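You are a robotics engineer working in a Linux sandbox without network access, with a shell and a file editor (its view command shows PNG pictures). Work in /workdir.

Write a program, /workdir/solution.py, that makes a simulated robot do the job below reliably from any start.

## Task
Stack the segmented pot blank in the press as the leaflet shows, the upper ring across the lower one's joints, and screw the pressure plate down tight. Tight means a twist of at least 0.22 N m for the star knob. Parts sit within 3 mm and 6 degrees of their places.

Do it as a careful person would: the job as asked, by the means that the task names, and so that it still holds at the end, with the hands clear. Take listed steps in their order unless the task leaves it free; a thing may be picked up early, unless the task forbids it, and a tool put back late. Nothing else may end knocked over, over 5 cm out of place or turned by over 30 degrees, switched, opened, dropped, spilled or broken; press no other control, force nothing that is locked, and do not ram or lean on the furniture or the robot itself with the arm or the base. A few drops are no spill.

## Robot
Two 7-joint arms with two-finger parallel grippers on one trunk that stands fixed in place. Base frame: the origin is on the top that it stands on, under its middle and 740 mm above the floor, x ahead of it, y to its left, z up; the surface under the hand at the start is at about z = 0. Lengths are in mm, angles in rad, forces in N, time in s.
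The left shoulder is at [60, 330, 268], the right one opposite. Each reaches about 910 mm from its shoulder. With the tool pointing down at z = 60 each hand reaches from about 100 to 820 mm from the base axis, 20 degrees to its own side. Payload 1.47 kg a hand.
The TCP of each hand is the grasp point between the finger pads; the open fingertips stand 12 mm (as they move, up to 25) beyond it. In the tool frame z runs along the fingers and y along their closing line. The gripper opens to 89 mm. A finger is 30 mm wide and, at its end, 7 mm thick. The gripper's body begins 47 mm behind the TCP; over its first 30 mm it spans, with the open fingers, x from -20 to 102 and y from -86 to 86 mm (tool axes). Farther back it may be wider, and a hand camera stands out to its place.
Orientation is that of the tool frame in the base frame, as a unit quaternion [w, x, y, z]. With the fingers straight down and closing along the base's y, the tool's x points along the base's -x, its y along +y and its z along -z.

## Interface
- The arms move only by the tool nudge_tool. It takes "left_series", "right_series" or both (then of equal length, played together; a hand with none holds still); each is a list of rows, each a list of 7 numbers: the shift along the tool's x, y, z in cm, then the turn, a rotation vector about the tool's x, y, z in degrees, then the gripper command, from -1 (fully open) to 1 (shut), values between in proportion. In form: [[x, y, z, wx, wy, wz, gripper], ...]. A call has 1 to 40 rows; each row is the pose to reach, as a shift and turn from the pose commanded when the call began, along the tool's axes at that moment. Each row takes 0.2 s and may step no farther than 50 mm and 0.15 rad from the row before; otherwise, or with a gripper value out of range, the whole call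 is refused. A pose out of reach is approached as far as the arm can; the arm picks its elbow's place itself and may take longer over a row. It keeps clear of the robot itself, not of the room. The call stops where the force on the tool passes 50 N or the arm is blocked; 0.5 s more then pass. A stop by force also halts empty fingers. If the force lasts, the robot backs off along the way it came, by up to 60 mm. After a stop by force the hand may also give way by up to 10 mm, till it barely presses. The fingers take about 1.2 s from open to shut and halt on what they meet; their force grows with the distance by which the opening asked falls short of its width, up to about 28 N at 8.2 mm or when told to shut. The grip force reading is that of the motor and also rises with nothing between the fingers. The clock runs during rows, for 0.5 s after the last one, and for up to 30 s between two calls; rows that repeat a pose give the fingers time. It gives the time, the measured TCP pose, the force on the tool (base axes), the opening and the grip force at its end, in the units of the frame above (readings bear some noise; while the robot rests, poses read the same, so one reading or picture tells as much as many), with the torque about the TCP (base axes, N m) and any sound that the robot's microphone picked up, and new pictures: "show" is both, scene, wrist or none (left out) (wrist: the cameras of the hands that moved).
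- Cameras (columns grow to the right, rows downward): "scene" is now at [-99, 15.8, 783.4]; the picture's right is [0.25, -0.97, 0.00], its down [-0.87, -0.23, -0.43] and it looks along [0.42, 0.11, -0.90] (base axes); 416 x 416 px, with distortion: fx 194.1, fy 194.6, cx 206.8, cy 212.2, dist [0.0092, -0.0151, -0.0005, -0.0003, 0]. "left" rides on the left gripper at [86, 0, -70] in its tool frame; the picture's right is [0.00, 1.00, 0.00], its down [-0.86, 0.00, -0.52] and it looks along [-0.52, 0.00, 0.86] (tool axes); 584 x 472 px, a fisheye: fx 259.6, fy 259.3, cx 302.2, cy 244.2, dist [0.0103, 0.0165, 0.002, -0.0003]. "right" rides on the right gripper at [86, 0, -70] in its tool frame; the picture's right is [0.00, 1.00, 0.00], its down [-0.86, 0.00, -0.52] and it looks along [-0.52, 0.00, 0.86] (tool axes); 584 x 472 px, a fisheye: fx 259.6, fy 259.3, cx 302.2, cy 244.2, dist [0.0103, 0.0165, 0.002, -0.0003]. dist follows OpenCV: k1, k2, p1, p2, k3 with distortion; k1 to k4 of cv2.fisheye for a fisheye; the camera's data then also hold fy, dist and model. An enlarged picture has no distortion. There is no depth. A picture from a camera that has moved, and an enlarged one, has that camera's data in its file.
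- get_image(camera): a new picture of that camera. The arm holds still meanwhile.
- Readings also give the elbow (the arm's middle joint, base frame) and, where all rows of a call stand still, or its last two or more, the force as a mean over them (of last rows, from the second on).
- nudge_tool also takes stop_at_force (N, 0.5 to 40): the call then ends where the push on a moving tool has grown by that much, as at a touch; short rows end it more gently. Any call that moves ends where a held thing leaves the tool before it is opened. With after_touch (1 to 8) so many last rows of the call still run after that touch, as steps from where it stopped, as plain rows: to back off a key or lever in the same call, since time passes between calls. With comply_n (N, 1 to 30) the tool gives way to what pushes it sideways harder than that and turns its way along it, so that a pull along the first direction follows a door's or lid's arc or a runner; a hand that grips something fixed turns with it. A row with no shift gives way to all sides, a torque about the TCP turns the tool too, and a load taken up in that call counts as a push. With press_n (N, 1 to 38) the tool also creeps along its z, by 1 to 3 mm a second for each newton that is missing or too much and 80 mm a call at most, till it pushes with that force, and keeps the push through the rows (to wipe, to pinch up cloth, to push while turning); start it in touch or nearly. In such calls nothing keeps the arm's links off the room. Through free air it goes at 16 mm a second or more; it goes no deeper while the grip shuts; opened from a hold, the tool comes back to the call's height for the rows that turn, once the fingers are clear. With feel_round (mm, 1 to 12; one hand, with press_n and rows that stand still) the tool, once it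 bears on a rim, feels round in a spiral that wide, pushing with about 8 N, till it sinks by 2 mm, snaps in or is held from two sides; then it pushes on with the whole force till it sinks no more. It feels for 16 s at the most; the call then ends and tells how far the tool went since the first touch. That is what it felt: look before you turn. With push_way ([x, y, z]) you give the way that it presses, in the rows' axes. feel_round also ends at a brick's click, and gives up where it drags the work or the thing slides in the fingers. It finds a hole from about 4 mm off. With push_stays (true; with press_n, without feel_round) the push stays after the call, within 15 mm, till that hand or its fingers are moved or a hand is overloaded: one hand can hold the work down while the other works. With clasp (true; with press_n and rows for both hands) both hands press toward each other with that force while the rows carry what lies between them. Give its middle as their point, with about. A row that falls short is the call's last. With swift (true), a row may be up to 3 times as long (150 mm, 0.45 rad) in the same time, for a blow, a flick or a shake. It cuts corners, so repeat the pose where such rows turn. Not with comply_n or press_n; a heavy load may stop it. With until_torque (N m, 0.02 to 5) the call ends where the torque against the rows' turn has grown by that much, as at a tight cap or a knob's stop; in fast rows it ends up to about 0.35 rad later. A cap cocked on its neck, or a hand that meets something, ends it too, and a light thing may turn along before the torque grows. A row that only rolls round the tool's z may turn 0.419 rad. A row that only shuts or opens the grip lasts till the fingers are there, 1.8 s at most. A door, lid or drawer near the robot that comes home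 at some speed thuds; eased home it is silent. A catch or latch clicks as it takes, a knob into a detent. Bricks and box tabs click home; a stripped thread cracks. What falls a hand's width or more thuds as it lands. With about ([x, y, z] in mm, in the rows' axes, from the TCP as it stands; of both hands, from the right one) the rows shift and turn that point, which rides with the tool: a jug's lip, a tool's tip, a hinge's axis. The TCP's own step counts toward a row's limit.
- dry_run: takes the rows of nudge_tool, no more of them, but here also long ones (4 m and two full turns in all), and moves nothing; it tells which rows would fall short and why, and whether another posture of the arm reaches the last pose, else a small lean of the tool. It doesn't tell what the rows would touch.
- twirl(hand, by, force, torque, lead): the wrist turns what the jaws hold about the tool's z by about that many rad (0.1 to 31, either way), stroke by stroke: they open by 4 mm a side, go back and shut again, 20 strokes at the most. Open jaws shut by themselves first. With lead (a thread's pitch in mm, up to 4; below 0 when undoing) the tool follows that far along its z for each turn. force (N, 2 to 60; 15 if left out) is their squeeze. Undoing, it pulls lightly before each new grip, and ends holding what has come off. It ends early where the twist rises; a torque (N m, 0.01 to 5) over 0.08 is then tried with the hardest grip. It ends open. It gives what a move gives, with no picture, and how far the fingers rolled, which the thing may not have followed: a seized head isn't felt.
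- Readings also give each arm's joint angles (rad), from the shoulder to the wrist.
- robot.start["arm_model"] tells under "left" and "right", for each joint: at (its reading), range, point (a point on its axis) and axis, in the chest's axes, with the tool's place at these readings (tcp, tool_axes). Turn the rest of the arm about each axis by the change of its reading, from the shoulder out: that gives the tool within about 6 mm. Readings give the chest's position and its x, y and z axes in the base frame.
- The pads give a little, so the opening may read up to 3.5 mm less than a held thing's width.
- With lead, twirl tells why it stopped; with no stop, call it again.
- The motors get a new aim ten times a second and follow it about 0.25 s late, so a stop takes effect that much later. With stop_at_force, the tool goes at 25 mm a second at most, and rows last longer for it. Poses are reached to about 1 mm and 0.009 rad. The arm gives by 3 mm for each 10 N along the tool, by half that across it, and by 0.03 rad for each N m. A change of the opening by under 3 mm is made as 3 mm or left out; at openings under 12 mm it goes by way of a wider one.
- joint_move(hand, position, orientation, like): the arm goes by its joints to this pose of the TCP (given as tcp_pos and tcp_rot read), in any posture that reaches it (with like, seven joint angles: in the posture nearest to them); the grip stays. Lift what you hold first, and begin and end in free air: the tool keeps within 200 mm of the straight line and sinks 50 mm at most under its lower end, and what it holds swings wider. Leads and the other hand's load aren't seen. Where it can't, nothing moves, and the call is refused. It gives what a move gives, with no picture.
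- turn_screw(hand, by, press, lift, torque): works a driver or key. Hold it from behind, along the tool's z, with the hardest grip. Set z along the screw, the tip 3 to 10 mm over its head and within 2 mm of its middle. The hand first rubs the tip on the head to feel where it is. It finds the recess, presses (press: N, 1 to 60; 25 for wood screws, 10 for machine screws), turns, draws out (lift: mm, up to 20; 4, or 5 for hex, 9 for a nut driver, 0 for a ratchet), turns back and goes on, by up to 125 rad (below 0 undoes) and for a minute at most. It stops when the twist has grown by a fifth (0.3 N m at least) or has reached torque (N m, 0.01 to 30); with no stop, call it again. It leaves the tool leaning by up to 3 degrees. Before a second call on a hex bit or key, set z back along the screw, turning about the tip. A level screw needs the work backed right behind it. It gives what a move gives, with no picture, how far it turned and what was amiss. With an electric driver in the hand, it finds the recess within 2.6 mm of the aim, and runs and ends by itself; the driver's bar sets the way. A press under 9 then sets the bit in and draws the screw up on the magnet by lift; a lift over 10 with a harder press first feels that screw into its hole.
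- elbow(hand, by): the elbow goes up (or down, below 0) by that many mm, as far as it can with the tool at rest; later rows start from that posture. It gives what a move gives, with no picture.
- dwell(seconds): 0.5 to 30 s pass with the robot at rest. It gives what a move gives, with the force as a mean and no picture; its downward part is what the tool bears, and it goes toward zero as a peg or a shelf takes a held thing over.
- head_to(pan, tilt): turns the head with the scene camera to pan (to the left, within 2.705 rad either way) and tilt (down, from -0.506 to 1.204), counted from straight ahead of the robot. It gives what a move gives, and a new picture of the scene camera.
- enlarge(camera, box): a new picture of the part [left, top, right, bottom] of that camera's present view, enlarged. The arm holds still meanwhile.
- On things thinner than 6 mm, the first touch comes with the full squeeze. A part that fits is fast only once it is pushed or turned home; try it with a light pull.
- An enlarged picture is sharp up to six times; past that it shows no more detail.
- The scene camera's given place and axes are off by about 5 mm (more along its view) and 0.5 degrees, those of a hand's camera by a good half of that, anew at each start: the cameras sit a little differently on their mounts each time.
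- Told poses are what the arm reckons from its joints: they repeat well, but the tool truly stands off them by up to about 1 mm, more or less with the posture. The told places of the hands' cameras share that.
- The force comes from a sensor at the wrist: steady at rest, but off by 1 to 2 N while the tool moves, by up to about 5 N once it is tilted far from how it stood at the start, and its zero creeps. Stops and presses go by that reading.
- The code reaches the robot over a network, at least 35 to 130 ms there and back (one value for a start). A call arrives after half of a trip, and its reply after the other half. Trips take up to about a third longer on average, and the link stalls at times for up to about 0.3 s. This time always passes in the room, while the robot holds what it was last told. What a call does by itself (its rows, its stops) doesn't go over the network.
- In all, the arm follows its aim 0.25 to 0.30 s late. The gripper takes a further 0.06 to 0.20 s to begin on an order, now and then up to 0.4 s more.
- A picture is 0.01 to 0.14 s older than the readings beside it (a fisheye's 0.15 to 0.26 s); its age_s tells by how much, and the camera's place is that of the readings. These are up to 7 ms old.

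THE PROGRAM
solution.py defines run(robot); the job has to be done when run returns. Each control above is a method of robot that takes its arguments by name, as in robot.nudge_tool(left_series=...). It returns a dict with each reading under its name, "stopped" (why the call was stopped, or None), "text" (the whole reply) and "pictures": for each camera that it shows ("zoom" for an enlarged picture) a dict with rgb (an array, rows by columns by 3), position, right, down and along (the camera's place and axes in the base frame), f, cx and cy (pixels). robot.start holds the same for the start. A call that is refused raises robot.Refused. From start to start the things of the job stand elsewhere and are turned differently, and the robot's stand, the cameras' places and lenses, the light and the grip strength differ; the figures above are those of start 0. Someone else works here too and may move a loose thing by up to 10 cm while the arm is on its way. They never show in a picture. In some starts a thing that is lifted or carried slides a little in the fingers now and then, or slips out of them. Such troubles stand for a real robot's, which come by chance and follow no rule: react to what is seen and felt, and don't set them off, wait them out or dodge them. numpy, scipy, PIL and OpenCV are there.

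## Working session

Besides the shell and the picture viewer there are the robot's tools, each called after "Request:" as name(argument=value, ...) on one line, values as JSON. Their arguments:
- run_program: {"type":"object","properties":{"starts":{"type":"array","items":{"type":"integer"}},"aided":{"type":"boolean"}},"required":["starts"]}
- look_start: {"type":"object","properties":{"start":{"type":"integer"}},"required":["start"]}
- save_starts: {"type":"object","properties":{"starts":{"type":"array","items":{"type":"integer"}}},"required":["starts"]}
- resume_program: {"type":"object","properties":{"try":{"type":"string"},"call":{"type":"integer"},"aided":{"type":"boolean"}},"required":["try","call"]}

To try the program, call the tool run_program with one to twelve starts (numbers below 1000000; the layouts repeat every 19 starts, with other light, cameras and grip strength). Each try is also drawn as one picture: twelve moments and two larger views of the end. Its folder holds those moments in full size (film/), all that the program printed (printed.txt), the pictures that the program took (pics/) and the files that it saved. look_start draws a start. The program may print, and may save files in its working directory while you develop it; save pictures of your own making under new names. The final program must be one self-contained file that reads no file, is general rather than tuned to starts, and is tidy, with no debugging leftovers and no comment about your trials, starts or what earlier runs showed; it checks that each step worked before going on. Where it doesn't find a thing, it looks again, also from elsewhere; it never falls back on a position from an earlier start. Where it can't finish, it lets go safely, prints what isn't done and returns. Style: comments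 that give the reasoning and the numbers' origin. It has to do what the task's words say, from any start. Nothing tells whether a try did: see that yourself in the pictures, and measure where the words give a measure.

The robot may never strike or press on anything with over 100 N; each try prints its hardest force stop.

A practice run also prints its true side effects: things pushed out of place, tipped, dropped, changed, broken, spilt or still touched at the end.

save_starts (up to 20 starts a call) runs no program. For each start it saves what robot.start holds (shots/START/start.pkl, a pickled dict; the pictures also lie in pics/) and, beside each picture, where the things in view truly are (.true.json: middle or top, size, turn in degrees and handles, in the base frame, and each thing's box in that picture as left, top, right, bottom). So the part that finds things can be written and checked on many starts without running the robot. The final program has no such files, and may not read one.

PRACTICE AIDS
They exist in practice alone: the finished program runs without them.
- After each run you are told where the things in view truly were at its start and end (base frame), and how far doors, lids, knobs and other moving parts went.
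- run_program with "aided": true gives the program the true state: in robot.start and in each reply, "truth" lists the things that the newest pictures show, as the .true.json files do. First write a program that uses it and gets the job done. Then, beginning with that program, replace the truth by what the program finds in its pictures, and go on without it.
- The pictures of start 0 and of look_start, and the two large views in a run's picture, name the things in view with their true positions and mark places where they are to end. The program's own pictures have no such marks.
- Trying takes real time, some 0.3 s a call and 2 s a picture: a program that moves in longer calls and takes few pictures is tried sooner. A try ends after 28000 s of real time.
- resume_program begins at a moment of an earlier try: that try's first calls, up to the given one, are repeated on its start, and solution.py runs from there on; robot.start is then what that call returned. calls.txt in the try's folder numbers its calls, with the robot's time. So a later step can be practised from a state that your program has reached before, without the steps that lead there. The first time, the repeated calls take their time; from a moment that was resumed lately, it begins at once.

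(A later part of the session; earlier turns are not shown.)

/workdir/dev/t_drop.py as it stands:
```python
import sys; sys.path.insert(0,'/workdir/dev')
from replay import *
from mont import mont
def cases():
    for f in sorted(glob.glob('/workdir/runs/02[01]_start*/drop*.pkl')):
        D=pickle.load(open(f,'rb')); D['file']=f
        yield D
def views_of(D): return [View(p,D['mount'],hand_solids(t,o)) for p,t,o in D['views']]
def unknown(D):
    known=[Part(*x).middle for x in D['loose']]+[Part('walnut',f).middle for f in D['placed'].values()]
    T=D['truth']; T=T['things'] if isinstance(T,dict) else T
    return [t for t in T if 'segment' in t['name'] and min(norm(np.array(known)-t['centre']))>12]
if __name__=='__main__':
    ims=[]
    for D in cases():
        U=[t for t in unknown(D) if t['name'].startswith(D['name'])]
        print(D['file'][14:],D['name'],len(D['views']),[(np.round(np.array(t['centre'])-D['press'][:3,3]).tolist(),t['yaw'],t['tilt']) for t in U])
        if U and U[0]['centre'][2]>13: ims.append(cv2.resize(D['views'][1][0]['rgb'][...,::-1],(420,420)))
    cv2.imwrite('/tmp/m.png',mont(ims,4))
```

```bash
cd /workdir && cat src/50_plan.py src/60_bench.py
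```

```text
# ------------------------------------------------------------------------------------------------
# Places and grips
# ------------------------------------------------------------------------------------------------
HOVER = 60.0        # the hand looks at a part from this far above its grip, and carries it as high
CLEAR = 20.0        # this far above the grip, the fingertips are clear of the part

# Over the lower ring the hand's knuckle and body would meet the rod, so the hand leans along the
# segment, towards the camera: the body is thin on the other side. 16 degrees leave some 5 mm.
LEAN = np.radians(16)
# A segment on its side tips back from 45 degrees on; at 57 the hand's knuckle would touch the bench.
TIP_BACK = np.radians(53)
GRIP_DEPTH = 8.0    # of the fingertips on a segment; a leaning pad's lower corner goes 4 mm deeper


class Place:
    """Where a part belongs, in the press's frame, and the leans that the hand may have there."""

    def __init__(self, name, title, frame, leans):
        self.name, self.title, self.frame, self.leans = name, title, frame, leans
        self.outward = unit(frame[:3, 3] * [1, 1, 0])

    @property
    def ring(self):
        return LOWER_RING if self in LOWER_RING else UPPER_RING

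    def miss(self, press, frame):
        """How far a segment at this frame is off, as a share of the 3 mm and 6 degrees allowed."""
        off = inverse(press @ self.frame) @ frame
        return max(norm(off[:2, 3] - [0, norm(self.frame[:2, 3]) - RING_RADIUS]) / 3,
                   abs(azimuth(off[:3, 0])) / np.radians(6))


def ring_places(upper):
    # The lower ring's channel sets its radius. The upper ring lies free, so it gets 0.5 mm more,
    # which opens each joint by as much and keeps a segment from nudging its neighbours.
    radius, leans = (RING_RADIUS + 0.5, (0.0, LEAN, -LEAN)) if upper else (RING_RADIUS, (LEAN,))
    return [Place(wood, f"{('first', 'second')[half]} {wood} segment of the {'upper' if upper else 'lower'} ring",
                  level_pose(0, 0, BOARD_TOP + upper * SEG_HEIGHT, number * np.pi / 3 + half * np.pi + upper * UPPER_TURN)
                  @ level_pose(radius, 0, 0, np.pi / 2), leans)
            for number, wood in enumerate(WOODS) for half in (0, 1)]


LOWER_RING, UPPER_RING = ring_places(False), ring_places(True)
PLATE_PLACE = Place("plate", "pressure plate", pose(UP * (BOARD_TOP + 2 * SEG_HEIGHT)), (0.0, LEAN, -LEAN))
KNOB_PLACE = Place("knob", "star knob", shifted(PLATE_PLACE.frame, UP * HUB_TOP), (0.0,))
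PLACES = [*LOWER_RING, *UPPER_RING, PLATE_PLACE, KNOB_PLACE]


class Grip:
    """A hold from above: the tool's frame in the part's own, and the width between the pads.

    The side where the camera stands counts from the part's x; along shifts the pads that way. At
    a depth of 0 the shut fingers only stand on the part.
    """

    def __init__(self, part, side, lean, along=0.0, depth=GRIP_DEPTH):
        self.tag, self.lean, part = (side, lean, along, depth), lean, part.levelled()
        self.weakness = abs(lean) + 0.03 * abs(along) + 0.4 * (GRIP_DEPTH - depth)
        if depth == 0:
            self.width, depth = 0.0, -15 * np.sin(abs(lean))        # on the lower corners of the 30 mm wide pads
        elif part.shape is not SEGMENT:
            self.width, depth = (2 * HUB_RADIUS if part.shape is PLATE else KNOB_WIDTH), 13.0
        else:
            self.width = SEG_LENGTH if abs(np.sin(side)) > 0.5 else SEG_WIDTH if part.flat else SEG_HEIGHT
            # A leaning pad overhangs on one side. Set back by half of that, it takes up the least
            # room between the neighbours in the ring.
            along -= (depth + 15 * np.sin(abs(lean))) * np.tan(lean) / 2 if abs(lean) <= LEAN else 0.0
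        side += azimuth(part.frame[:3, 0])
        axes = tool_axes(side, lean)
        top = part.solids()[-1].corners()[:, 2].max()
        tip = np.r_[part.middle[:2], top - depth] + along * heading(side)
        self.frame = inverse(part.frame) @ pose(tip - tip_length(self.width) * axes[:, 2], axes)


def plain_grips(part, leans):
    """Grips on the middle of two opposite faces."""
    count = 2 if part.shape is SEGMENT else 6
    return [Grip(part, side, lean) for side in np.arange(count) * 2 * np.pi / count for lean in leans]


def awkward_grips(part):
    """Groups of grips, the best first, that will at least get a part out of a tight spot."""
    if part.shape is not SEGMENT:
        yield plain_grips(part, (0.0, LEAN, -LEAN, 0.5, -0.5))
        return

    def by_the_sides(degrees, alongs, depths):
        return [Grip(part, *way) for way in product((0, np.pi), np.radians(degrees), alongs, depths)]

    # The two sharp ends lie on the long side.
    ends = [Grip(part, side, 0.0, -np.sin(side) * out) for side in (np.pi / 2, -np.pi / 2) for out in (6, 18)]
    if not part.flat:
        yield by_the_sides([0], [0], [6])       # leaves room under the lower finger when it is tipped back
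    yield by_the_sides((0, 30, -30, 45, -45), (0, -15, 15), [GRIP_DEPTH]) + ends * int(part.flat)
    # Shallow grips keep the pads above the board or a ring, and the hand above the rod.
    yield by_the_sides((0, 15, -15, 30, -30), np.arange(-24, 25, 3), (5, 2.8))


def pressing_grips(part):
    """Groups of ways to stand the shut fingers on a part's top, the best first."""
    for lean in (0.0, 0.5, -0.5):
        yield [Grip(part, side, lean, 0.0, 0.0) for side in np.arange(8) * np.pi / 4]


def on_bench(part, axes, x, y):
    """The part with these axes, its middle over that spot and its lowest point on the bench."""
    there = Part(part.name, pose(axes=axes))
    there.frame = pose((x - there.middle[0], y - there.middle[1], -there.solids()[0].corners()[:, 2].min()), axes)
    return there


def pad_gap(tool, opening, solids):
    """The least gap between the two pads, which the balls cover too coarsely, and the solids."""
    heights = np.arange(0, 43, 6)
    points = np.array([(x, side * (opening / 2 + share * thick), tip_length(opening) - height)
                       for height, thick in zip(heights, np.interp(heights, (10, 42), (7, 15)))
                       for x in np.linspace(-15, 15, 7) for side in (-1, 1) for share in (0, 1)])
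    points = apply(tool, points)
    return min([points[:, 2].min()] + [solid.distance(points).min() for solid in solids])


def hand_gap(tool, opening, solid):
    balls = hand_balls(opening)
    return (solid.distance(apply(tool, balls[:, :3])) - balls[:, 3]).min()


def widest_opening(width, tools, solids, rod):
    """An opening at which the hand gets round a part by way of these poses and misses all else, or None."""
    for spare, gap in ((17, 4), (11, 2), (6, 1)):
        # At the knuckles, which pass closest to the rod, the balls stand 5 mm proud of the hand.
        if all(pad_gap(tool, opening, [*solids, rod]) > gap and hand_gap(tool, opening, rod) > -5
               for tool in tools for opening in (width + spare, width)):
            return width + spare
    return None


def way_down(part, grip):
    """The tool's poses on its way to a part: where it looks, with the fingertips just clear, at the grip."""
    tool = part.frame @ grip.frame
    above = shifted(tool, CLEAR * part.up)
    return shifted(above, (HOVER - CLEAR) * UP), above, tool


def load_balls(part, grip):
    """Balls, in the tool frame, that cover a part held by this grip."""
    if part.shape is PLATE:
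        balls = np.c_[at_height(circle(50, 12), PLATE_THICK / 2), np.full(12, 19)]
    elif part.shape is KNOB:
        balls = np.array([[0, 0, KNOB_HEIGHT / 2, 24]])
    else:
        balls = np.array([[x, 0, SEG_HEIGHT / 2, 17] for x in (-24, 0, 24)])
    return np.c_[apply(inverse(grip), balls[:, :3]), balls[:, 3]]


def way_in(place, press, spin=0.0):
    """Frames of a part on its way: where the arm's long move ends, close above its place, in it."""
    seat = press @ place.frame @ level_pose(0, 0, 0, spin)
    outward = press[:3, :3] @ place.outward
    if place.name in WOODS:
        # From outside, as the knuckle can't pass over the rod; then 8 mm above the ring's top.
        return shifted(seat, 45 * outward + 55 * UP), shifted(seat, 4 * outward + (SEG_HEIGHT + 8) * UP), seat
    above = ROD_TOP - seat[2, 3]
    return shifted(seat, (above + 45) * UP), shifted(seat, (above + 8) * UP), seat


class Pick:
    """One way to take a part: the arm, the grip, the opening and the postures above the part."""

    def __init__(self, rig, arm, part, grip):
        self.arm, self.part, self.grip, self.tag = arm, part, grip, (arm.hand, *grip.tag)
        axes = part.levelled().frame[:3, :3]
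        self.rest = turn_z(-azimuth(axes[:, 0])) @ axes         # which way up it lay
        tools, solids, rod = way_down(part, grip), rig.solids(without=part, rod=False), PRESS.at(rig.press)[1]
        self.opening = None if self.tag in part.failed else widest_opening(grip.width, tools[1:], solids, rod)
        self.postures = self.opening and arm.postures_for(tools[::2], self.opening, solids, False)
        self.cost = np.inf
        if self.postures:
            # Room for the pads is worth something, and so is not having to change arms.
            self.cost = self.postures[0][0] + 0.15 * (17 + grip.width - self.opening) + 0.5 * arm.parked
# ------------------------------------------------------------------------------------------------
# Knowing what lies where
# ------------------------------------------------------------------------------------------------
KIT_REACH = 620.0       # the kit lies round its press; farther off stand the things of other jobs


def all_behind(x, top=1500.0, sides=(-1500.0, 1500.0)):
    return Prism(rectangle(x, 1500, *sides), 0, top)


# Until they are found: things as tall as the rod may stand anywhere, a leaflet on the bench's far
# half, and the wall no farther off than the survey needs it to be.
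UNKNOWN_BENCH = [all_behind(-100, ROD_TOP), all_behind(400, LEAFLET_TOP), all_behind(640)]

# Places for a hand's camera to look from, on its own side. It looks down and a little ahead, which
# shows some 700 mm of bench each way. The further ones show what the arms' bases and the press hide.
SURVEY = [(270, 130, 440), (270, 480, 440)]
FURTHER_SURVEY = [(200, 0, 400), (230, 600, 400), (340, 300, 420), (330, -60, 420)]


class Rig:
    """The robot, and what it knows of the bench."""

    def __init__(self, robot):
        self.robot = robot
        self.arms = {hand: Arm(self, hand) for hand in HANDS}
        self.press = self.leaflet = self.wall = None
        self.loose = []         # the parts on the bench
        self.placed = {}        # the parts in the press, by their places
        self.fell_at = None     # where the hand was when a part last slipped
        self.span = None        # the stretch of bench, in y, that is known to hold only the kit

    def call(self, name, **arguments):
        reply = getattr(self.robot, name)(**arguments)
        for arm in self.arms.values():
            arm.read(reply)
        return reply

    def solids(self, without=None, rod=True):
        if self.leaflet is None:
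            return UNKNOWN_BENCH
        solids = [LEAFLET.moved(self.leaflet), *PRESS.at(self.press)[:1 + rod], all_behind(self.wall)]
        for sides in ((-1500, self.span[0]), (self.span[1], 1500)):     # the kits of other jobs, with their leaflets
            solids += [all_behind(100, ROD_TOP, sides), all_behind(self.leaflet[0, 3], LEAFLET_TOP, sides)]
        return solids + [solid for part in [*self.loose, *self.placed.values()] if part is not without
                         for solid in part.solids()]

    def room_at(self, spots, without=None):
        """How far each spot is from other things, and from the nearer arm's foot."""
        return (np.min([solid.distance(spots) for solid in self.solids(without)], axis=0),
                np.min([norm((spots - arm.kinematics.shoulder)[..., :2]) for arm in self.arms.values()], axis=0))

    def look_from(self, arm, place):
        """A wide picture from above; place counts y towards the arm's own side."""
        arm.set_opening(FULL_OPENING)
        arm.travel_to(camera_at(np.multiply(place, (1, np.sign(arm.kinematics.shoulder[1]), 1)), np.pi, -0.3))
        return arm.look()

    def survey(self):
        views = {arm: [arm.view(self.robot.start["pictures"][arm.hand])] for arm in self.arms.values()}
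        press = leaflet = None
        for places in (SURVEY, FURTHER_SURVEY):
            for arm in self.arms.values():
                views[arm] += [self.look_from(arm, place) for place in places]
            seen = [view for own in views.values() for view in own]
            press = find_press(seen)
            leaflet = None if press is None else find_leaflet(seen, press)
            if leaflet is not None:
                break
        else:
            raise Trouble("the press and its leaflet are not to be found")
        self.press, self.leaflet, self.wall = press, leaflet, find_wall(seen, leaflet)
        self.span = press[1, 3] + np.array([-400.0, 400.0])
        debug("wall", self.wall - press[0, 3])
        for arm in sorted(self.arms.values(), key=lambda arm: arm.parked):
            self.calibrate(arm)
            for view in views[arm]:
                view.mount = arm.mount
        if all(arm.press is None for arm in self.arms.values()):
            raise Trouble("neither camera can measure the press")
        better = find_leaflet(seen, self.press)
        self.leaflet = leaflet if better is None else better
        for view in seen:
            self.take_in(view)

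    def close_views(self, arm, centre, half=BOARD_HALF + 15):
        """Enlarged pictures of a square of bench from three sides, as far as the arm gets there."""
        corners = Prism(rectangle(-half, half, -half, half), 0, BOARD_TOP, pose(centre, self.press[:3, :3])).corners()
        views = []
        for side in azimuth(centre - arm.kinematics.shoulder) + np.array([-2.0, 0.0, 2.0]):
            with suppress(Unreachable):
                arm.travel_to(camera_at(centre + 125 * heading(side) + 275 * UP, side, 0.0))
                views.append(arm.look(corners))
        return views

    def views_round(self, centre, **options):
        """An arm that has at least two close views of that spot, and those views."""
        for arm in sorted(self.arms.values(), key=lambda arm: arm.parked):
            views = [] if arm.press is None else self.close_views(arm, centre, **options)
            if len(views) > 1:
                return arm, views
        raise Unreachable("neither camera gets a close look")

    def calibrate(self, arm):
        """Finds how the camera sits on the hand, and the press, from several sides of the press.

        The camera's errors turn with the hand while the press stays, which tells them apart. An
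        arm that is too far off to manage that can still fetch parts nearer.
        """
        views = self.close_views(arm, self.press[:3, 3])
        if len(views) > 1:
            # The mount is told to be off by about 3 mm and 0.3 degrees. A true fit finds four fifths
            # of the edges, one that suits only one of the pictures about half.
            press, share = fit_edges(views, PRESS, self.press, LEVEL_SPREADS, (18, 14, 10, 8, 6, 4, 3, 2, 1.5),
                                     mount_spreads=(3, 3, 3, 0.006, 0.006, 0.006))
            debug("calibrated", arm.hand, len(views), press, share, views[0].mount)
            if share > 0.67:
                self.press, arm.press, arm.mount = press, press, views[0].mount

    def press_in(self, arm, views, held=()):
        """The press as these pictures show it. What the arm or the camera are off by in this very
        posture, they are off by for the press and the parts alike."""
        press, share = fit_edges(views, PRESS, arm.press, (1, 1, 1e-3, 1e-5, 1e-5, 0.003), (2.5, 1.5),
                                 [solid for part in (*held, *self.placed.values()) for solid in part.solids()])
        debug("    press", inverse(arm.press) @ press, share)
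        return press if share > 0.5 else arm.press

    def measure(self, views, part, spread):
        """A part's frame and clarity, if it lies in the plane that it is thought to."""
        upright = np.abs(part.up @ part.frame[:3, :3]) > 0.9        # which of its own axes points up
        spreads = np.r_[np.where(upright, 1e-3, spread), np.where(upright & (part.shape is not PLATE), 0.07, 1e-5)]
        return locate(views, part.shape, part.frame, spreads, self.solids(without=part))

    def take_in(self, view):
        """Brings the list of loose parts up to date with a wide picture."""
        for part in list(self.loose):
            part.doubt += 0.2           # someone may have moved it since
            colour = top_colour(view, part, self.solids(without=part)[:3])
            if colour is not None and norm(part.middle - view.eye) < 550 and abs(colour[0]) < 0.06:
                self.loose.remove(part)         # bare bench
        for seen in find_parts(view, [*PRESS.at(self.press), LEAFLET.moved(self.leaflet)]):
            twins = [part for part in self.loose if part.overlaps(seen)]
            outside = norm(seen.middle - self.press[:3, 3]) > KIT_REACH or seen.middle[0] > self.wall - 25
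            # A piece of the plate's rim can pass for a segment, and a stray for a part that lies level.
            if outside or any(twin.doubt < seen.doubt or twin.stray or twin.shape is PLATE and seen.shape is not PLATE
                              for twin in twins):
                continue
            known = next((twin for twin in twins if twin.name == seen.name), seen)
            if norm(known.middle - seen.middle) > 8:
                known.failed.clear()
            known.frame, known.doubt = seen.frame, seen.doubt
            self.loose = [part for part in self.loose if part not in twins] + [known]
            # A hand at a part reaches 130 mm beyond it.
            self.span = np.array([min(self.span[0], seen.middle[1] - 130), max(self.span[1], seen.middle[1] + 130)])

    def lying(self, name):
        return [part for part in self.loose if part.name == name]

    def to_do(self):
        return [place for place in PLACES if place not in self.placed]

    def uncovered(self):
        """The filled places of the ring that lies on top."""
        ring = UPPER_RING if any(place in self.placed for place in UPPER_RING) else LOWER_RING
        return [place for place in ring if place in self.placed and PLATE_PLACE not in self.placed]

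    def short_of(self, name):
        return len(self.lying(name)) < sum(place.name == name for place in self.to_do())

    def search(self, name):
        """Looks for a part that is not accounted for: all over the bench, then closely where it may have fallen."""
        for place in SURVEY + FURTHER_SURVEY:
            for arm in sorted(self.arms.values(), key=lambda arm: arm.parked):
                with suppress(Unreachable):
                    self.take_in(self.look_from(arm, place))
                if not self.short_of(name):
                    return
        for centre in [self.press[:3, 3]] + ([] if self.fell_at is None else [self.fell_at * [1, 1, 0]]):
            with suppress(Unreachable):
                alike = [solid for part in (*self.loose, *self.placed.values()) if part.name == name
                         for solid in part.solids()]
                stray = find_stray(self.views_round(centre, half=160)[1], name, alike, self.solids(), centre)
                debug("stray", name, centre, stray and stray.frame)
                if stray:
                    self.loose.append(stray)
                    return
```

```bash
cd /workdir && cat src/70_job.py
```

```text
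# ------------------------------------------------------------------------------------------------
# Handling the parts
# ------------------------------------------------------------------------------------------------
TRIES = 16          # steps that may be spent on one part; it takes one if all goes well
CRAMPED = 5.0       # a pick that costs more comes so near the robot's body that it is often refused
KNOB_TORQUE = 0.33  # N m: half as much again as the 0.22 that count as tight
KNOB_TURNS = 2 * np.pi * (ROD_TOP - 5 - KNOB_PLACE.frame[2, 3]) / ROD_PITCH     # from the thread's start to the hub


class Job(Rig):
    def __init__(self, robot):
        super().__init__(robot)
        self.held = None        # the pick by which a part is in a hand
        self.in_doubt = False   # whether the stack has to be looked over before going on
        self.sought = set()     # the names that a search has not made up, since the last fall
        self.tight = False

    def call(self, name, **arguments):
        reply = super().call(name, **arguments)
        if self.held and self.held.arm.opening < self.held.grip.width - 5:      # the pads give by up to 3.5 mm
            pick, self.held = self.held, None
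            pick.arm.load, pick.arm.aim = NO_LOAD, pick.arm.tcp.copy()
            self.fell_at, self.sought = pick.arm.tcp[:3, 3], set()
            raise Slipped(pick)
        return reply

    # Choosing -----------------------------------------------------------------------------------
    def entry(self, arm, place, grip):
        """The postures for bringing a part to its place by this grip, and the spin of a round one."""
        spins = [0.0]
        if place.name not in WOODS:
            # The wrist has the most room to turn with the camera pointing away from the shoulder.
            away = azimuth(arm.press[:3, 3] - arm.kinematics.shoulder)
            spins = away - azimuth((arm.press @ grip.frame)[:3, 0]) + np.array([0.0, 0.8, -0.8])
        solids = self.solids(rod=False)
        for spin in spins:
            postures = arm.postures_for([frame @ grip.frame for frame in way_in(place, arm.press, spin)],
                                        grip.width, solids, False)
            if postures:
                return postures, spin
        return [], 0.0

    def direct_pick(self, parts, place):
        """The easiest way to take one of these parts straight to the place, or None."""
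        picks = [Pick(self, arm, part, grip) for part in parts if part.flat for grip in plain_grips(part, place.leans)
                 for arm in self.arms.values() if arm.press is not None]
        best, least = None, np.inf
        for pick in sorted(picks, key=lambda pick: pick.cost):
            if pick.cost >= least:
                break
            postures = self.entry(pick.arm, place, pick.grip)[0]
            # An upright hand needs the least room between the neighbours.
            cost = pick.cost + postures[0][0] + 4 * abs(pick.grip.lean - place.leans[0]) if postures else np.inf
            if cost < least:
                best, least = pick, cost
        return best

    def awkward_pick(self, parts, groups=awkward_grips):
        """The best way to get at one of these parts at all, or None."""
        for ranked in zip_longest(*map(groups, parts), fillvalue=()):
            picks = [Pick(self, arm, part, grip) for part, group in zip(parts, ranked) for grip in group
                     for arm in self.arms.values()]
            picks = [pick for pick in picks if pick.postures]
            if picks:
                return min(picks, key=lambda pick: pick.cost + pick.grip.weakness)
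        return None

    def free_spot(self, pick, place):
        """A near spot where the held part can be set down and then be taken well."""
        arm, part = pick.arm, pick.part
        x, y = np.meshgrid(np.arange(150, 520, 30), np.arange(self.span[0], self.span[1], 30))
        spots = np.c_[x.ravel(), y.ravel(), np.full(x.size, 5.0)]
        room, reach = self.room_at(spots)
        room -= PLATE_RADIUS if part.shape is PLATE else SEG_LENGTH / 2
        costs = norm(spots - arm.tcp[:3, 3]) + 8 * np.maximum(0, 45 - room) + 3 * np.maximum(0, 300 - reach)
        spots = spots[[i for i in np.argsort(costs) if room[i] > 15][:40:4]]
        axes = arm.tcp[:3, :3] @ pick.grip.frame[:3, :3].T
        lying = turn_z(azimuth(axes[:, 0])) @ pick.rest
        fallback = None
        for rolls in ([0.0],) if pick.rest[2, 2] > 0.9 else ([TIP_BACK, -TIP_BACK], [0.0]):
            for spot, spin, roll in product(spots, np.radians([0, 45, -45, 90, -90, 135, -135, 180]), rolls):
                there = on_bench(part, turn_z(spin) @ lying @ turn([roll, 0, 0]), *spot[:2])
                down = Pick(self, arm, there, pick.grip)
                if down.cost < 4 + 3 * abs(roll):
                    fallback = fallback or down
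                    if place is None or not there.flat:
                        return down
                    onward = self.direct_pick([there], place)
                    if onward and onward.cost < CRAMPED:
                        return down
        if fallback is None:
            raise Trouble(f"there is no free spot for the {part.name}")
        return fallback

    # Taking and setting down ----------------------------------------------------------------------
    def approach(self, pick):
        """Takes a close look at the part and brings the fingertips to just above it; gives the grip's pose."""
        arm, part, grip = pick.arm, pick.part, pick.grip
        arm.set_opening(pick.opening)
        part.failed.add(pick.tag)           # until it has worked
        arm.travel(pick.postures)
        expected = part.frame
        view = arm.look()
        self.take_in(view)
        if part not in self.loose:
            raise Trouble(f"the {part.name} is not where it was")
        part.frame, clarity = self.measure([view], part, 4)
        debug("pick", part.name, arm.hand, grip.tag, pick.opening, pick.cost, part.frame, clarity)
        if clarity < (1.7 if part.middle[2] < BOARD_TOP else 1.4):
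            self.loose.remove(part)
            raise Trouble(f"what lies there is no {part.name}")
        # A round part looks the same after a sixth of a turn, a segment on its side after half of
        # one: keep the turn that the grip counts from.
        spin = azimuth(part.frame[:3, 0]) - azimuth(expected[:3, 0])
        back = wrap(spin, part.shape.period if part.flat else np.pi) - spin
        part.frame = turned_about(part.middle, back * part.up, part.frame)
        _, above, tool = way_down(part, grip)
        change = inverse(expected @ grip.frame) @ tool
        if norm(change[:3, 3]) > 15 or norm(turn_between(np.eye(3), change[:3, :3])) > 0.3 or pad_gap(
                tool, pick.opening, self.solids(without=part)) < 0.5:
            raise Trouble(f"the {part.name} lies otherwise than it seemed to")

        if not arm.can_move(tool):
            raise Unreachable(f"the {arm.hand} arm may not go down to the {part.name}")
        if arm.feel(above, step=10):
            raise Trouble(f"the hand met something above the {part.name}")
        arm.settle(above[:3, 3])
        return tool

    def take(self, pick):
        arm, part, grip = pick.arm, pick.part, pick.grip
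        tool = self.approach(pick)
        if arm.feel(shifted(arm.aim, -CLEAR * part.up), step=4) and arm.tcp[2, 3] > tool[2, 3] + 2:
            raise Trouble(f"the fingers met something at the {part.name}")
        arm.settle(tool[:3, 3], guard=TOUCH)
        arm.set_opening(0)
        debug("gripped", arm.opening, arm.tcp[:3, 3] - tool[:3, 3], arm.force)
        if not -4 < arm.opening - grip.width < 3:
            arm.set_opening(pick.opening)
            raise Trouble(f"the fingers missed the {part.name}")
        self.loose.remove(part)
        part.failed.clear()
        self.held, arm.load = pick, load_balls(part, grip.frame)
        arm.shift((ROD_TOP if part.middle[2] > BOARD_TOP else HOVER) * UP)      # out of the press, past the rod's tip

    def way_out(self, pick):
        """The level shift towards the most room that is free for the part and for the hand on it, or None."""
        part, ways = pick.part, at_height(circle(45, 24), 0.0)
        outline = part.middle + 0.9 * (part.solids()[0].corners() - part.middle)
        room, reach = self.room_at(outline + np.multiply.outer([0.2, 0.6, 1.0], ways)[:, :, None], part)
        gains = np.minimum(np.minimum(room, reach - 150).min(2), 40).sum(0)
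        for i in np.argsort(-gains):
            tools = [shifted(part.frame @ pick.grip.frame, share * ways[i]) for share in (0, 0.5, 1)]
            if room[:, i].min() > 0 and pick.arm.postures_for(tools, 0, self.solids(without=part), False):
                return ways[i]
        return None

    def drag(self, part):
        """Draws a part that the fingers can't get round into the open, under the shut fingertips."""
        pick = self.awkward_pick([part], pressing_grips)
        way = pick and self.way_out(pick)
        if way is None:
            self.loose.remove(part)             # to be looked for afresh
            raise Trouble(f"the {part.name} cannot be got at")
        arm = pick.arm
        self.approach(pick)
        arm.set_opening(0)
        arm.feel(shifted(arm.aim, -(CLEAR + 5) * part.up), step=2)
        arm.shift(-1.5 * UP)                    # some 5 N, by which the pads hold it better than the bench does
        arm.shift(way, guard=2 * TOUCH, step=3)
        debug("dragged", way, arm.force)
        arm.shift(HOVER * UP)
        self.loose.remove(part)
        arm.set_opening(FULL_OPENING)
        self.take_in(arm.look())

    def let_go(self, spare):
        arm, self.held = self.held.arm, None
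        arm.load = NO_LOAD
        arm.set_opening(arm.opening + spare)

    def put_aside(self, place):
        """Sets the held part down on the bench; a segment that lay on its side is tipped back."""
        pick = self.held
        arm = pick.arm
        down = self.free_spot(pick, place)
        tool = down.part.frame @ pick.grip.frame
        arm.travel(down.postures)
        arm.feel(shifted(tool, 12 * UP), step=10)
        arm.feel(shifted(tool, -5 * UP), step=2)
        debug("put aside", down.part.frame, arm.tcp[:3, 3] - tool[:3, 3])
        self.let_go(down.opening - pick.grip.width)
        arm.shift(-25 * arm.aim[:3, 2], step=5)
        arm.shift(HOVER * UP)
        self.take_in(arm.look())

    # Into the press ---------------------------------------------------------------------------------
    def line_up(self, place, spin):
        """Measures the held part and the press in one picture; gives the tool's pose at the seat."""
        arm, part, grip = self.held.arm, self.held.part, self.held.grip
        view = arm.look()
        # One picture can't tell a shift along the line of sight, but a part only slides downwards.
        part.frame, clarity = locate([view], part.shape, arm.tcp @ inverse(grip.frame), (0.39, 0.39, 3, 0.01, 0.01, 0.01))
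        debug("line up", place.title, "slid", grip.frame @ inverse(arm.tcp) @ part.frame, clarity)
        if clarity < 1.35:
            raise Trouble(f"the {part.name} has shifted too far in the fingers")
        part.frame[2, 3] = min(part.frame[2, 3], (arm.tcp @ inverse(grip.frame))[2, 3] + 0.5)
        grip.frame = inverse(part.frame) @ arm.tcp
        return way_in(place, self.press_in(arm, [view], [part]), spin)[2] @ grip.frame

    def bring(self, place):
        """Carries the held part to just above its place; gives the tool's pose at the seat."""
        arm, grip = self.held.arm, self.held.grip
        postures, spin = self.entry(arm, place, grip)
        arm.travel(postures)
        if arm.feel(way_in(place, arm.press, spin)[1] @ grip.frame, step=10):
            raise Trouble(f"the {place.name} met something on its way in")
        return self.line_up(place, spin)

    def seat_segment(self, place):
        arm, part = self.held.arm, self.held.part
        tool = self.bring(place)
        outward = self.press[:3, :3] @ place.outward
        # The ring's joints are half a millimetre wide, but a segment is a wedge: 3 mm farther out it
        # has 2 mm on either side. So it goes down out there, to just above what bears it, and then in.
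        clear = (2 + FENCE_HEIGHT * (place in LOWER_RING)) * UP
        out = shifted(tool, 3 * outward + clear)
        arm.move(shifted(out, (arm.aim[2, 3] - out[2, 3]) * UP), guard=TOUCH, step=5)
        if arm.feel(out, step=4) and arm.tcp[2, 3] > out[2, 3] + 1.5:
            raise Trouble(f"the {place.title} met something above its place")
        debug("out", arm.tcp[:3, 3] - out[:3, 3], arm.force)
        if not arm.move(shifted(tool, clear), guard=TOUCH, step=1):
            arm.settle(tool[:3, 3], guard=TOUCH)
        debug("in", arm.tcp[:3, 3] - tool[:3, 3], arm.force)
        arm.shift(-clear - 2 * UP, guard=TOUCH, step=1)
        if arm.tcp[2, 3] > tool[2, 3] + 1.5:
            arm.feel(shifted(arm.aim, (tool[2, 3] - 2 - arm.aim[2, 3]) * UP), step=1)
        debug("down", arm.tcp[:3, 3] - tool[:3, 3], arm.force)
        if arm.tcp[2, 3] > tool[2, 3] + 4.5:        # from less, it slides off the channel's sloped wall
            raise Trouble(f"the {place.title} does not go down")
        self.let_go(4.5)
        debug("open", arm.opening, arm.force)
        part.frame = arm.press @ place.frame
        self.placed[place] = part
        arm.shift(30 * UP, step=10)
        arm.shift(45 * outward + 25 * UP)
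        view = arm.look()
        frame, clarity = self.measure([view], part, 1.5)
        miss = place.miss(self.press_in(arm, [view]), frame)
        debug("placed", inverse(arm.press @ place.frame) @ frame, clarity, miss)
        # A finished ring gets a closer look in any case, before it is covered.
        self.in_doubt |= clarity < 1.4 or miss > 0.7 or all(each in self.placed for each in place.ring)

    def review(self):
        """Measures the uncovered segments from three sides; those out of place count as loose again."""
        arm, views = self.views_round(self.press[:3, 3])
        press = self.press_in(arm, views)
        for place in self.uncovered():
            part = self.placed[place]
            part.frame, clarity = self.measure(views, part, 4)
            debug("review", place.title, inverse(press @ place.frame) @ part.frame, clarity)
            if clarity < 1.4 or place.miss(press, part.frame) > 0.8:
                print(f"The {place.title} is out of place.")
                del self.placed[place]
                if clarity >= 1.4:
                    self.loose.append(part)
        self.in_doubt = False

    def onto_rod(self, place):
        """Lowers the held plate or knob over the rod's tip; gives the tool's pose at the seat."""
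        arm = self.held.arm
        tool = self.bring(place)
        arm.move(shifted(tool, (arm.aim[2, 3] - tool[2, 3]) * UP))
        arm.settle(tool[:3, 3])
        # The tool's height at which the part's underside is level with the rod's top.
        on_tip = tool[2, 3] + ROD_TOP - place.frame[2, 3]
        arm.feel(shifted(arm.aim, (on_tip - 4 - arm.aim[2, 3]) * UP), step=1.5)
        debug("on rod", arm.tcp[:3, 3] - tool[:3, 3], arm.tcp[2, 3] - on_tip, arm.force)
        if arm.tcp[2, 3] > on_tip - 2.5:
            reply = self.call("nudge_tool", show="none", press_n=6, feel_round=4,
                              **{arm.hand + "_series": arm.rows(arm.aim, 1)})
            arm.aim = pose(arm.tcp[:3, 3], arm.aim[:3, :3])
            debug("felt round", reply["stopped"], reply["text"].splitlines()[-3:], arm.tcp[:3, 3] - tool[:3, 3])
        if arm.tcp[2, 3] > on_tip - 2.5:
            raise Trouble(f"the {place.title} does not go on the rod")
        return tool

    def seat_plate(self, place):
        arm, part = self.held.arm, self.held.part
        tool = self.onto_rod(place)
        for height, step in ((4, 4), (-3, 1)):
            arm.feel(shifted(arm.aim, (tool[2, 3] + height - arm.aim[2, 3]) * UP), step=step)
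        debug("down", arm.tcp[:3, 3] - tool[:3, 3], arm.force)
        if arm.tcp[2, 3] > tool[2, 3] + 3:
            raise Trouble("the plate does not go down on the ring")
        self.let_go(12)
        part.frame = arm.press @ place.frame
        self.placed[place] = part
        arm.shift(HOVER * UP)

    def screw_down(self, arm, seat):
        """Twirls the knob till the twist is there; gives the angle that took, or None."""
        rolled = 0.0
        while rolled < 2 * KNOB_TURNS:
            reply = self.call("twirl", hand=arm.hand, by=25, lead=ROD_PITCH, torque=KNOB_TORQUE, force=20)
            arm.aim, arm.asked_opening = arm.tcp.copy(), arm.opening
            rolled += max(reply["fingers rolled"], 1.0)
            debug("twirl", reply["fingers rolled"], reply["strokes"], arm.tcp[:3, 3] - seat[:3, 3], arm.opening)
            if "torque" in (reply["stopped"] or ""):
                return rolled
            # The open hand drifts from stroke to stroke: back to where the knob should be by now.
            to_go = max(KNOB_TURNS - rolled, 0) * ROD_PITCH / (2 * np.pi)
            arm.move(pose(seat[:3, 3] + to_go * UP, arm.aim[:3, :3]), guard=TOUCH)
        return None

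    def seat_knob(self, place):
        pick = self.held
        arm, part = pick.arm, pick.part
        tool = self.onto_rod(place)
        arm.feel(shifted(arm.aim, -6 * UP), step=1)         # the thread begins 5 mm down the bore
        debug("thread", arm.tcp[:3, 3] - tool[:3, 3], arm.force)
        self.held, arm.load = None, NO_LOAD                 # the rod holds it from here on
        part.frame = arm.press @ place.frame
        self.placed[place] = part
        rolled = self.screw_down(arm, pose(np.r_[arm.tcp[:2, 3], tool[2, 3]]))
        self.tight = rolled is not None and rolled > 0.7 * KNOB_TURNS       # an earlier twist is a cocked knob's
        if rolled and not self.tight:
            self.call("twirl", hand=arm.hand, by=-31, lead=-ROD_PITCH, force=20)
            arm.aim = arm.tcp.copy()
            if arm.opening < KNOB_WIDTH + 2:                # it ends holding what has come off
                del self.placed[place]
                self.held, arm.load, arm.asked_opening = pick, load_balls(part, pick.grip.frame), 0
                raise Trouble("the knob jammed on the thread")
        arm.set_opening(KNOB_WIDTH + 21)
        arm.shift(HOVER * UP)

    # The whole job ----------------------------------------------------------------------------------
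    def recover(self, place, trouble):
        """Gets the hands clear and empty."""
        for arm in self.arms.values():
            if arm.tcp[2, 3] < 150:
                arm.shift(min(150 - arm.tcp[2, 3], 75) * UP)
        if self.held:
            self.put_aside(place)
        elif isinstance(trouble, Slipped):
            arm = trouble.pick.arm
            arm.set_opening(FULL_OPENING)
            self.take_in(arm.look())

    def make_room(self, part):
        """For a part that can't be taken: puts its nearest neighbour aside, or else drags it."""
        places = {self.placed[place]: place for place in self.uncovered()}
        gaps = {other: other.solids()[0].distance(apply(part.frame, part.shape.edges[:, :3])).min()
                for other in (*self.loose, *places) if other is not part}
        for other in sorted(gaps, key=gaps.get):
            pick = self.awkward_pick([other]) if gaps[other] < 25 else None         # a finger needs less than that
            if pick:
                if other in places:
                    self.loose.append(self.placed.pop(places[other]))
                self.take(pick)
                self.put_aside(None)
                return
        self.drag(part)

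    def clear_away(self, stray):
        self.in_doubt = True
        pick = self.awkward_pick([stray])
        if pick:
            self.take(pick)
            self.put_aside(None)
        else:
            self.make_room(stray)

    def fill(self, place):
        """Takes a part to its place, or at least to a spot from which it can be taken there."""
        parts = self.lying(place.name)
        if not parts:
            self.sought.discard(place.name)
            raise Trouble(f"no {place.name} is to be found")
        parts = [part for part in parts if part.frame[2, 3] > BOARD_TOP - 1] or parts      # clear the press first
        direct = self.direct_pick(parts, place)
        awkward = None if direct and direct.cost < CRAMPED else self.awkward_pick(parts)
        if direct and not (awkward and awkward.cost < direct.cost - 2):
            self.take(direct)
            {"plate": self.seat_plate, "knob": self.seat_knob}.get(place.name, self.seat_segment)(place)
        elif awkward:
            self.take(awkward)
            self.put_aside(place)
        else:
            self.make_room(parts[0])

    def next_step(self, place):
        """A part that is not accounted for may lie in the press, so it is found and cleared away first."""
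        missing = [name for name in COLOURS if self.short_of(name) and name not in self.sought]
        strays = [part for part in self.loose if part.stray]
        if strays:
            self.clear_away(strays[0])
        elif missing:
            self.search(missing[0])
            if self.short_of(missing[0]):
                self.sought.add(missing[0])
        elif self.in_doubt:
            self.review()
        else:
            self.fill(place)

    def work(self):
        """Fills the places in the leaflet's order, and tries again where something goes wrong."""
        trouble, tries = None, dict.fromkeys(PLACES, 0)
        while self.to_do():
            place = self.to_do()[0]
            tries[place] += 1
            if tries[place] > TRIES:
                raise Trouble(f"the {place.title} has had its {TRIES} tries")
            try:
                if trouble:
                    self.recover(place, trouble)
                    trouble = None
                self.next_step(place)
            except Trouble as caught:
                print(f"At the {place.title}: {caught}.")
                trouble = caught
                low = [arm for arm in self.arms.values() if norm((arm.tcp - self.press)[:2, 3]) < 130]
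                self.in_doubt |= bool(low) and not isinstance(caught, Unreachable)

    def withdraw(self):
        """Sets down what a hand still holds, and takes the hands clear."""
        for step in (lambda: self.recover(None, None), *(arm.park for arm in self.arms.values())):
            try:
                step()
            except (Trouble, self.robot.Refused) as trouble:
                print(f"While withdrawing: {trouble}.")


def run(robot):
    job = Job(robot)
    try:
        job.survey()
        debug([(part.name, part.middle.round()) for part in job.loose])
        job.work()
    except (Trouble, robot.Refused) as trouble:
        print(f"Giving up: {trouble}.")
    job.withdraw()
    missing = [place.title for place in job.to_do()] + ["screwing the knob tight"] * (not job.tight)
    print("Not done: " + ", ".join(missing) + "." if missing else "The blank is stacked and the knob is tight.")
```

```bash
cd /workdir && cat dev/debug.py dev/drops4.py dev/drops3.py dev/t_k1.py dev/t_k2.py
```

```text
def debug(*things):
    def show(t):
        if isinstance(t,np.ndarray) and t.shape==(4,4):
            return '(%.1f %.1f %.1f | %.1f %.1f %.1f)'%(*t[:3,3],*np.degrees(Rotation.from_matrix(t[:3,:3]).as_rotvec()))
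        if isinstance(t,np.ndarray): return '['+' '.join('%.1f'%v for v in t.ravel())+']'
        if isinstance(t,(float,np.floating)): return '%.2f'%t
        if isinstance(t,(tuple,list)): return '<'+' '.join(show(v) for v in t)+'>'
        return str(t)
    with open('debug.txt','a') as f: f.write('%d '%CALLS[0]+' '.join(show(t) for t in things)+'\n')
CALLS=[0]
_call=Rig.call
def _counted(self,name,**kw):
    r=_call(self,name,**kw); CALLS[0]=r['t']
    if r['stopped']: debug('STOP',name,r['stopped'].split('; the comm')[0].replace('the force on the tool changed by as much as was asked','F'),len(kw.get('left_series') or kw.get('right_series') or []),*[(a.tcp[:3,3],a.force) for a in self.arms.values() if not a.parked])
    return r
Rig.call=_counted
_print=print
def print(*a): debug('PRINT',*a); _print(*a)
_call2=Rig.call
def _refusing(self,name,**kw):
    try: return _call2(self,name,**kw)
    except self.robot.Refused as e:
        if name=='joint_move':
            a=self.arms[kw['hand']]; path=np.linspace(a.posture,kw['like'],15); g=a.gaps_now(path)[0]
            debug('REFUSED',str(e)[:50],kw['hand'],np.round(a.posture,2).tolist(),np.round(kw['like'],2).tolist(),np.array(kw['position']),'gaps',g[0],g.min(),g[-1])
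        else: debug('REFUSED',name,str(e)[:150])
        raise
Rig.call=_refusing
_fill=Job.fill
def _keeping(self,place):
    import pickle,os
    S=dict(press=self.press,leaflet=self.leaflet,span=self.span,loose=[(p.name,p.frame,p.doubt) for p in self.loose],
           placed={k.title:p.frame for k,p in self.placed.items()},arms={h:(a.press,a.mount,a.aim,a.asked_opening,a.parked) for h,a in self.arms.items()})
    pickle.dump(S,open('state_%04d.pkl'%CALLS[0],'wb')); debug('FILL',place.title)
    return _fill(self,place)
Job.fill=_keeping
def _dump(job,arm,views,name,file,**more):
    import pickle
    robot=job.robot
    r=robot.get_image(camera=arm.hand)
    pickle.dump(dict(name=str(name),views=[(v.lens,v.told@inverse(CAMERA_IN_TOOL),arm.opening) for v in views],mount=arm.mount,press=arm.press,leaflet=job.leaflet,wall=job.wall,span=job.span,truth=r['truth'],
        loose=[(p.name,p.frame,p.doubt) for p in job.loose],placed={q.title:p.frame for q,p in job.placed.items()},
        start={k_:robot.start[k_] for k_ in robot.start if k_!='pictures'},lens={h:dict(robot.start['pictures'][h],rgb=np.zeros((472,584,0))) for h in HANDS},
        arms={h:(a.press,a.mount) for h,a in job.arms.items()},**more),open(file,'wb'))
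    return r['truth']
def _true(T,name):
    T=T['things'] if isinstance(T,dict) else T
    return next((t for t in T if name in t['name']),None)
def run(robot):
    job=Job(robot); job.survey()
    rng=np.random.default_rng(int(abs(robot.start['left_tcp_pos'][0]*1000+robot.start['right_tcp_pos'][1]*77)))
    n=0
    for _ in range(6):
      try:
        pick=job.direct_pick(job.lying('knob'),KNOB_PLACE) or job.awkward_pick(job.lying('knob'))
        job.take(pick); arm=pick.arm
        down=job.free_spot(pick,None); spot=down.part.middle
        arm.travel_to(pose(spot+rng.uniform(90,170)*UP,tool_axes(rng.uniform(0,7),rng.uniform(-.15,.15)))); job.let_go(40)
        arm.travel_to(camera_at(np.r_[spot[:2],330],np.pi,-.3)); wide=arm.look()
        t=_true(robot.get_image(camera=arm.hand)['truth'],'knob'); _print(t, spot.round())
        if t is None: break
        c=np.array(t['centre'])*[1,1,0]
        arm.travel_to(pose(c+75*UP,tool_axes(azimuth(arm.kinematics.shoulder-c)))); near=arm.look()
        views=job.close_views(arm,c,half=80)
        _dump(job,arm,[wide,near]+views,'knob','knob%d.pkl'%n,spot=c); n+=1
        if t['tilt']>5: break
        job.take_in(near)
      except Trouble as e:
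        _print('trouble',e)
        if job.held: job.let_go(60)
DROPS={}
def _dropper(seat):
  def _dropping(self,place):
    rng=DROPS.setdefault('rng',np.random.default_rng(int(abs(self.press[0,3]*1000+self.press[1,3]*777))))
    if place in DROPS: return seat(self,place)
    DROPS[place]=1; pick=self.held; arm=pick.arm
    r=rng.uniform(40,170); a=azimuth(arm.tcp[:3,3]-self.press[:3,3])
    for _ in range(20):
        spot=self.press[:3,3]+r*heading(a)+185*UP
        try: arm.travel_to(pose(spot,tool_axes(rng.uniform(0,7),rng.uniform(-.1,.1)))); break
        except Unreachable: a+=.3
    debug('DROP',r,place.title)
    self.let_go(30)
    self.fell_at,self.sought=arm.tcp[:3,3],set()
    raise Slipped(pick)
  return _dropping
Job.seat_plate=_dropper(Job.seat_plate)
Job.seat_knob=_dropper(Job.seat_knob)
import sys; sys.path.insert(0,'/workdir/dev')
from t_s5 import *
def kcases(pat='runs/024_start*/knob*.pkl'):
    for f in sorted(glob.glob(pat)):
        D=pickle.load(open(f,'rb')); D['file']=f; T=D['truth']; T=T['things'] if isinstance(T,dict) else T
        D['t']=next((t for t in T if 'knob' in t['name']),None); yield D
if __name__=='__main__':
    ims=[]
    for D in list(kcases())[:4]:
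        V=views_of(D); print(D['file'],len(V),D['t'])
        for v in V[:5]:
            s=150/ (30*v.lens['f']/norm(v.eye-D['spot']))
            big=cv2.resize(v.lens['rgb'][...,::-1],None,fx=s,fy=s,interpolation=cv2.INTER_CUBIC)
            c=crop(big,v,D['spot']+12*UP,150,s); ims.append(np.clip(c*1.8,0,255).astype(np.uint8))
        ims+=[ims[-1]*0]*(5-len(V))
    cv2.imwrite('/tmp/m.png',mont(ims,5))
import sys; sys.path.insert(0,'/workdir/dev')
from t_k1 import *
FL=pose((0,0,24),turn([np.pi,0,0]))
def ringscore(V,frame,outline,z,solids):
    sh=Shape(solids,[round_edges(outline,z)],1.)
    f=edge_scorer(V,sh,frame,[]); return 0 if f is None else f(frame[None])[0]
SOL=[Prism(circle(10.5,12),0,12),Prism(circle(21,6),13,22)]
T0=Shape(SOL,[round_edges(circle(11,36),0),round_edges(circle(5.5,18),0),round_edges(six_lobes(21.9,1.15,48),13)],np.pi/3)
A=[];B=[];C=[];E=[]
for D in kcases():
    V=views_of(D)[2:]
    if D['t']['tilt']<90 or len(V)<3: continue
    best=max((locate(V,T0,level_pose(*D['spot'],y)@FL,(1,1,1e-3,1e-5,1e-5,.07)) for y in np.arange(3)*np.pi/9),key=lambda r:r[1]); f=best[0]
    print(f[:3,3]-D['spot'],best[1],np.degrees(azimuth(f[:3,0])),D['t']['yaw'])
    A.append([ringscore(V,f,circle(r,36),0,[Prism(circle(3,12),1,5)]) for r in np.arange(4,13,.25)])
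    B.append([[ringscore(V,f,six_lobes(r,1.15,48),z,SOL[:1]) for r in np.arange(20,23.1,.5)] for z in np.arange(9,25,1)])
print(np.c_[np.arange(4,13,.25),np.mean(A,0)].T); print(np.arange(20,23.1,.5)); print(np.c_[np.arange(9,25,1),np.mean(B,0)])
```

```bash
cd /workdir && cat dev/t_s5.py | head -60; python dev/t_k1.py
```

```text
import sys; sys.path.insert(0,'/workdir/dev')
from t_drop import *
from t_stray import rig_of
import sol
D0=next(cases())
def picture(f):
    j=json.load(open(f[:-4]+'.json')); j['rgb']=cv2.imread(f)[...,::-1].copy(); return j
def case(run,t,state,hand=None):
    P=[(tt,f) for tt,f in pictures(run) if 'zoom' in f and t-24<tt<=t+1][-3:]
    S=pickle.load(open(f'{run}/state_{state:04d}.pkl','rb'))
    if hand is None:
        last=[l for l in open(run+'/debug.txt') if ' parked ' in l and int(l.split()[0])<t][-1]
        hand='left' if 'right' in last else 'right'
    D=dict(D0,press=S['press'],leaflet=S['leaflet'],wall=S['leaflet'][0,3]+200,span=S['span'],loose=S['loose'],placed=S['placed'],arms={h:a[:2] for h,a in S['arms'].items()},mount=S['arms'][hand][1])
    D['views']=[]
    for _,f in P:
        p=picture(f); axes=Rotation.from_matrix(np.c_[p['right'],p['down'],p['along']]).as_matrix()
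        D['views'].append((p,pose(p['position'],axes)@inverse(CAMERA_IN_TOOL),88.8))
    return D
if __name__=='__main__':
    sol.debug=lambda *a:print(*[np.round(Part('walnut',x).middle,1) if isinstance(x,np.ndarray) else (round(x,2) if isinstance(x,float) else x) for x in a])
    D=case('runs/022_start3',520,568); job=rig_of(D); V=views_of(D); name='walnut'
    same=[s for p in [*job.loose,*job.placed.values()] if p.name==name for s in p.solids()]
    others=[c for o,c in COLOURS.items() if o!=name]+[BENCH_COLOUR,PAPER_COLOUR]
    ims=[]
    for v in V:
        own,*mis=(norm((v.colours-c)*[1,1,.1]) for c in (COLOURS[name],*others))
        lead=np.clip((np.min(mis,axis=0)-own)/0.05,-1,1); e=np.where(v.cover(same,2),np.minimum(lead,0),lead)
        big=cv2.resize(v.lens['rgb'][...,::-1],None,fx=2,fy=2); E=cv2.resize(np.dstack([(e*127+128).astype(np.uint8)]*3),None,fx=2,fy=2)
        ims+=[crop(big,v,D['press'][:3,3]+20*UP,200,2),crop(E,v,D['press'][:3,3]+20*UP,200,2)]
    cv2.imwrite('/tmp/m.png',mont(ims[::2]+ims[1::2],3))
    print(find_stray(V,name,same,job.solids(),job.press[:3,3]))
runs/024_start0/knob0.pkl 5 {'name': 'star knob', 'centre': [486.0, 289.0, 12.0], 'size': [44.0, 44.0, 24.0], 'yaw': 5.0, 'tilt': 180, 'foot_top_z': [0.0, 24.0]}
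runs/024_start12/knob0.pkl 5 {'name': 'star knob', 'centre': [410.0, 244.0, 12.0], 'size': [44.0, 44.0, 24.0], 'yaw': 42.0, 'tilt': 180, 'foot_top_z': [0.0, 24.0]}
runs/024_start13/knob0.pkl 3 {'name': 'star knob', 'centre': [489.0, 559.0, 12.0], 'size': [44.0, 44.0, 24.0], 'yaw': 70.0, 'tilt': 180, 'foot_top_z': [0.0, 24.0]}
runs/024_start2/knob0.pkl 5 {'name': 'star knob', 'centre': [352.0, 157.0, 12.0], 'size': [44.0, 44.0, 24.0], 'yaw': -158.0, 'tilt': 0, 'foot_top_z': [0.0, 24.0]}
```

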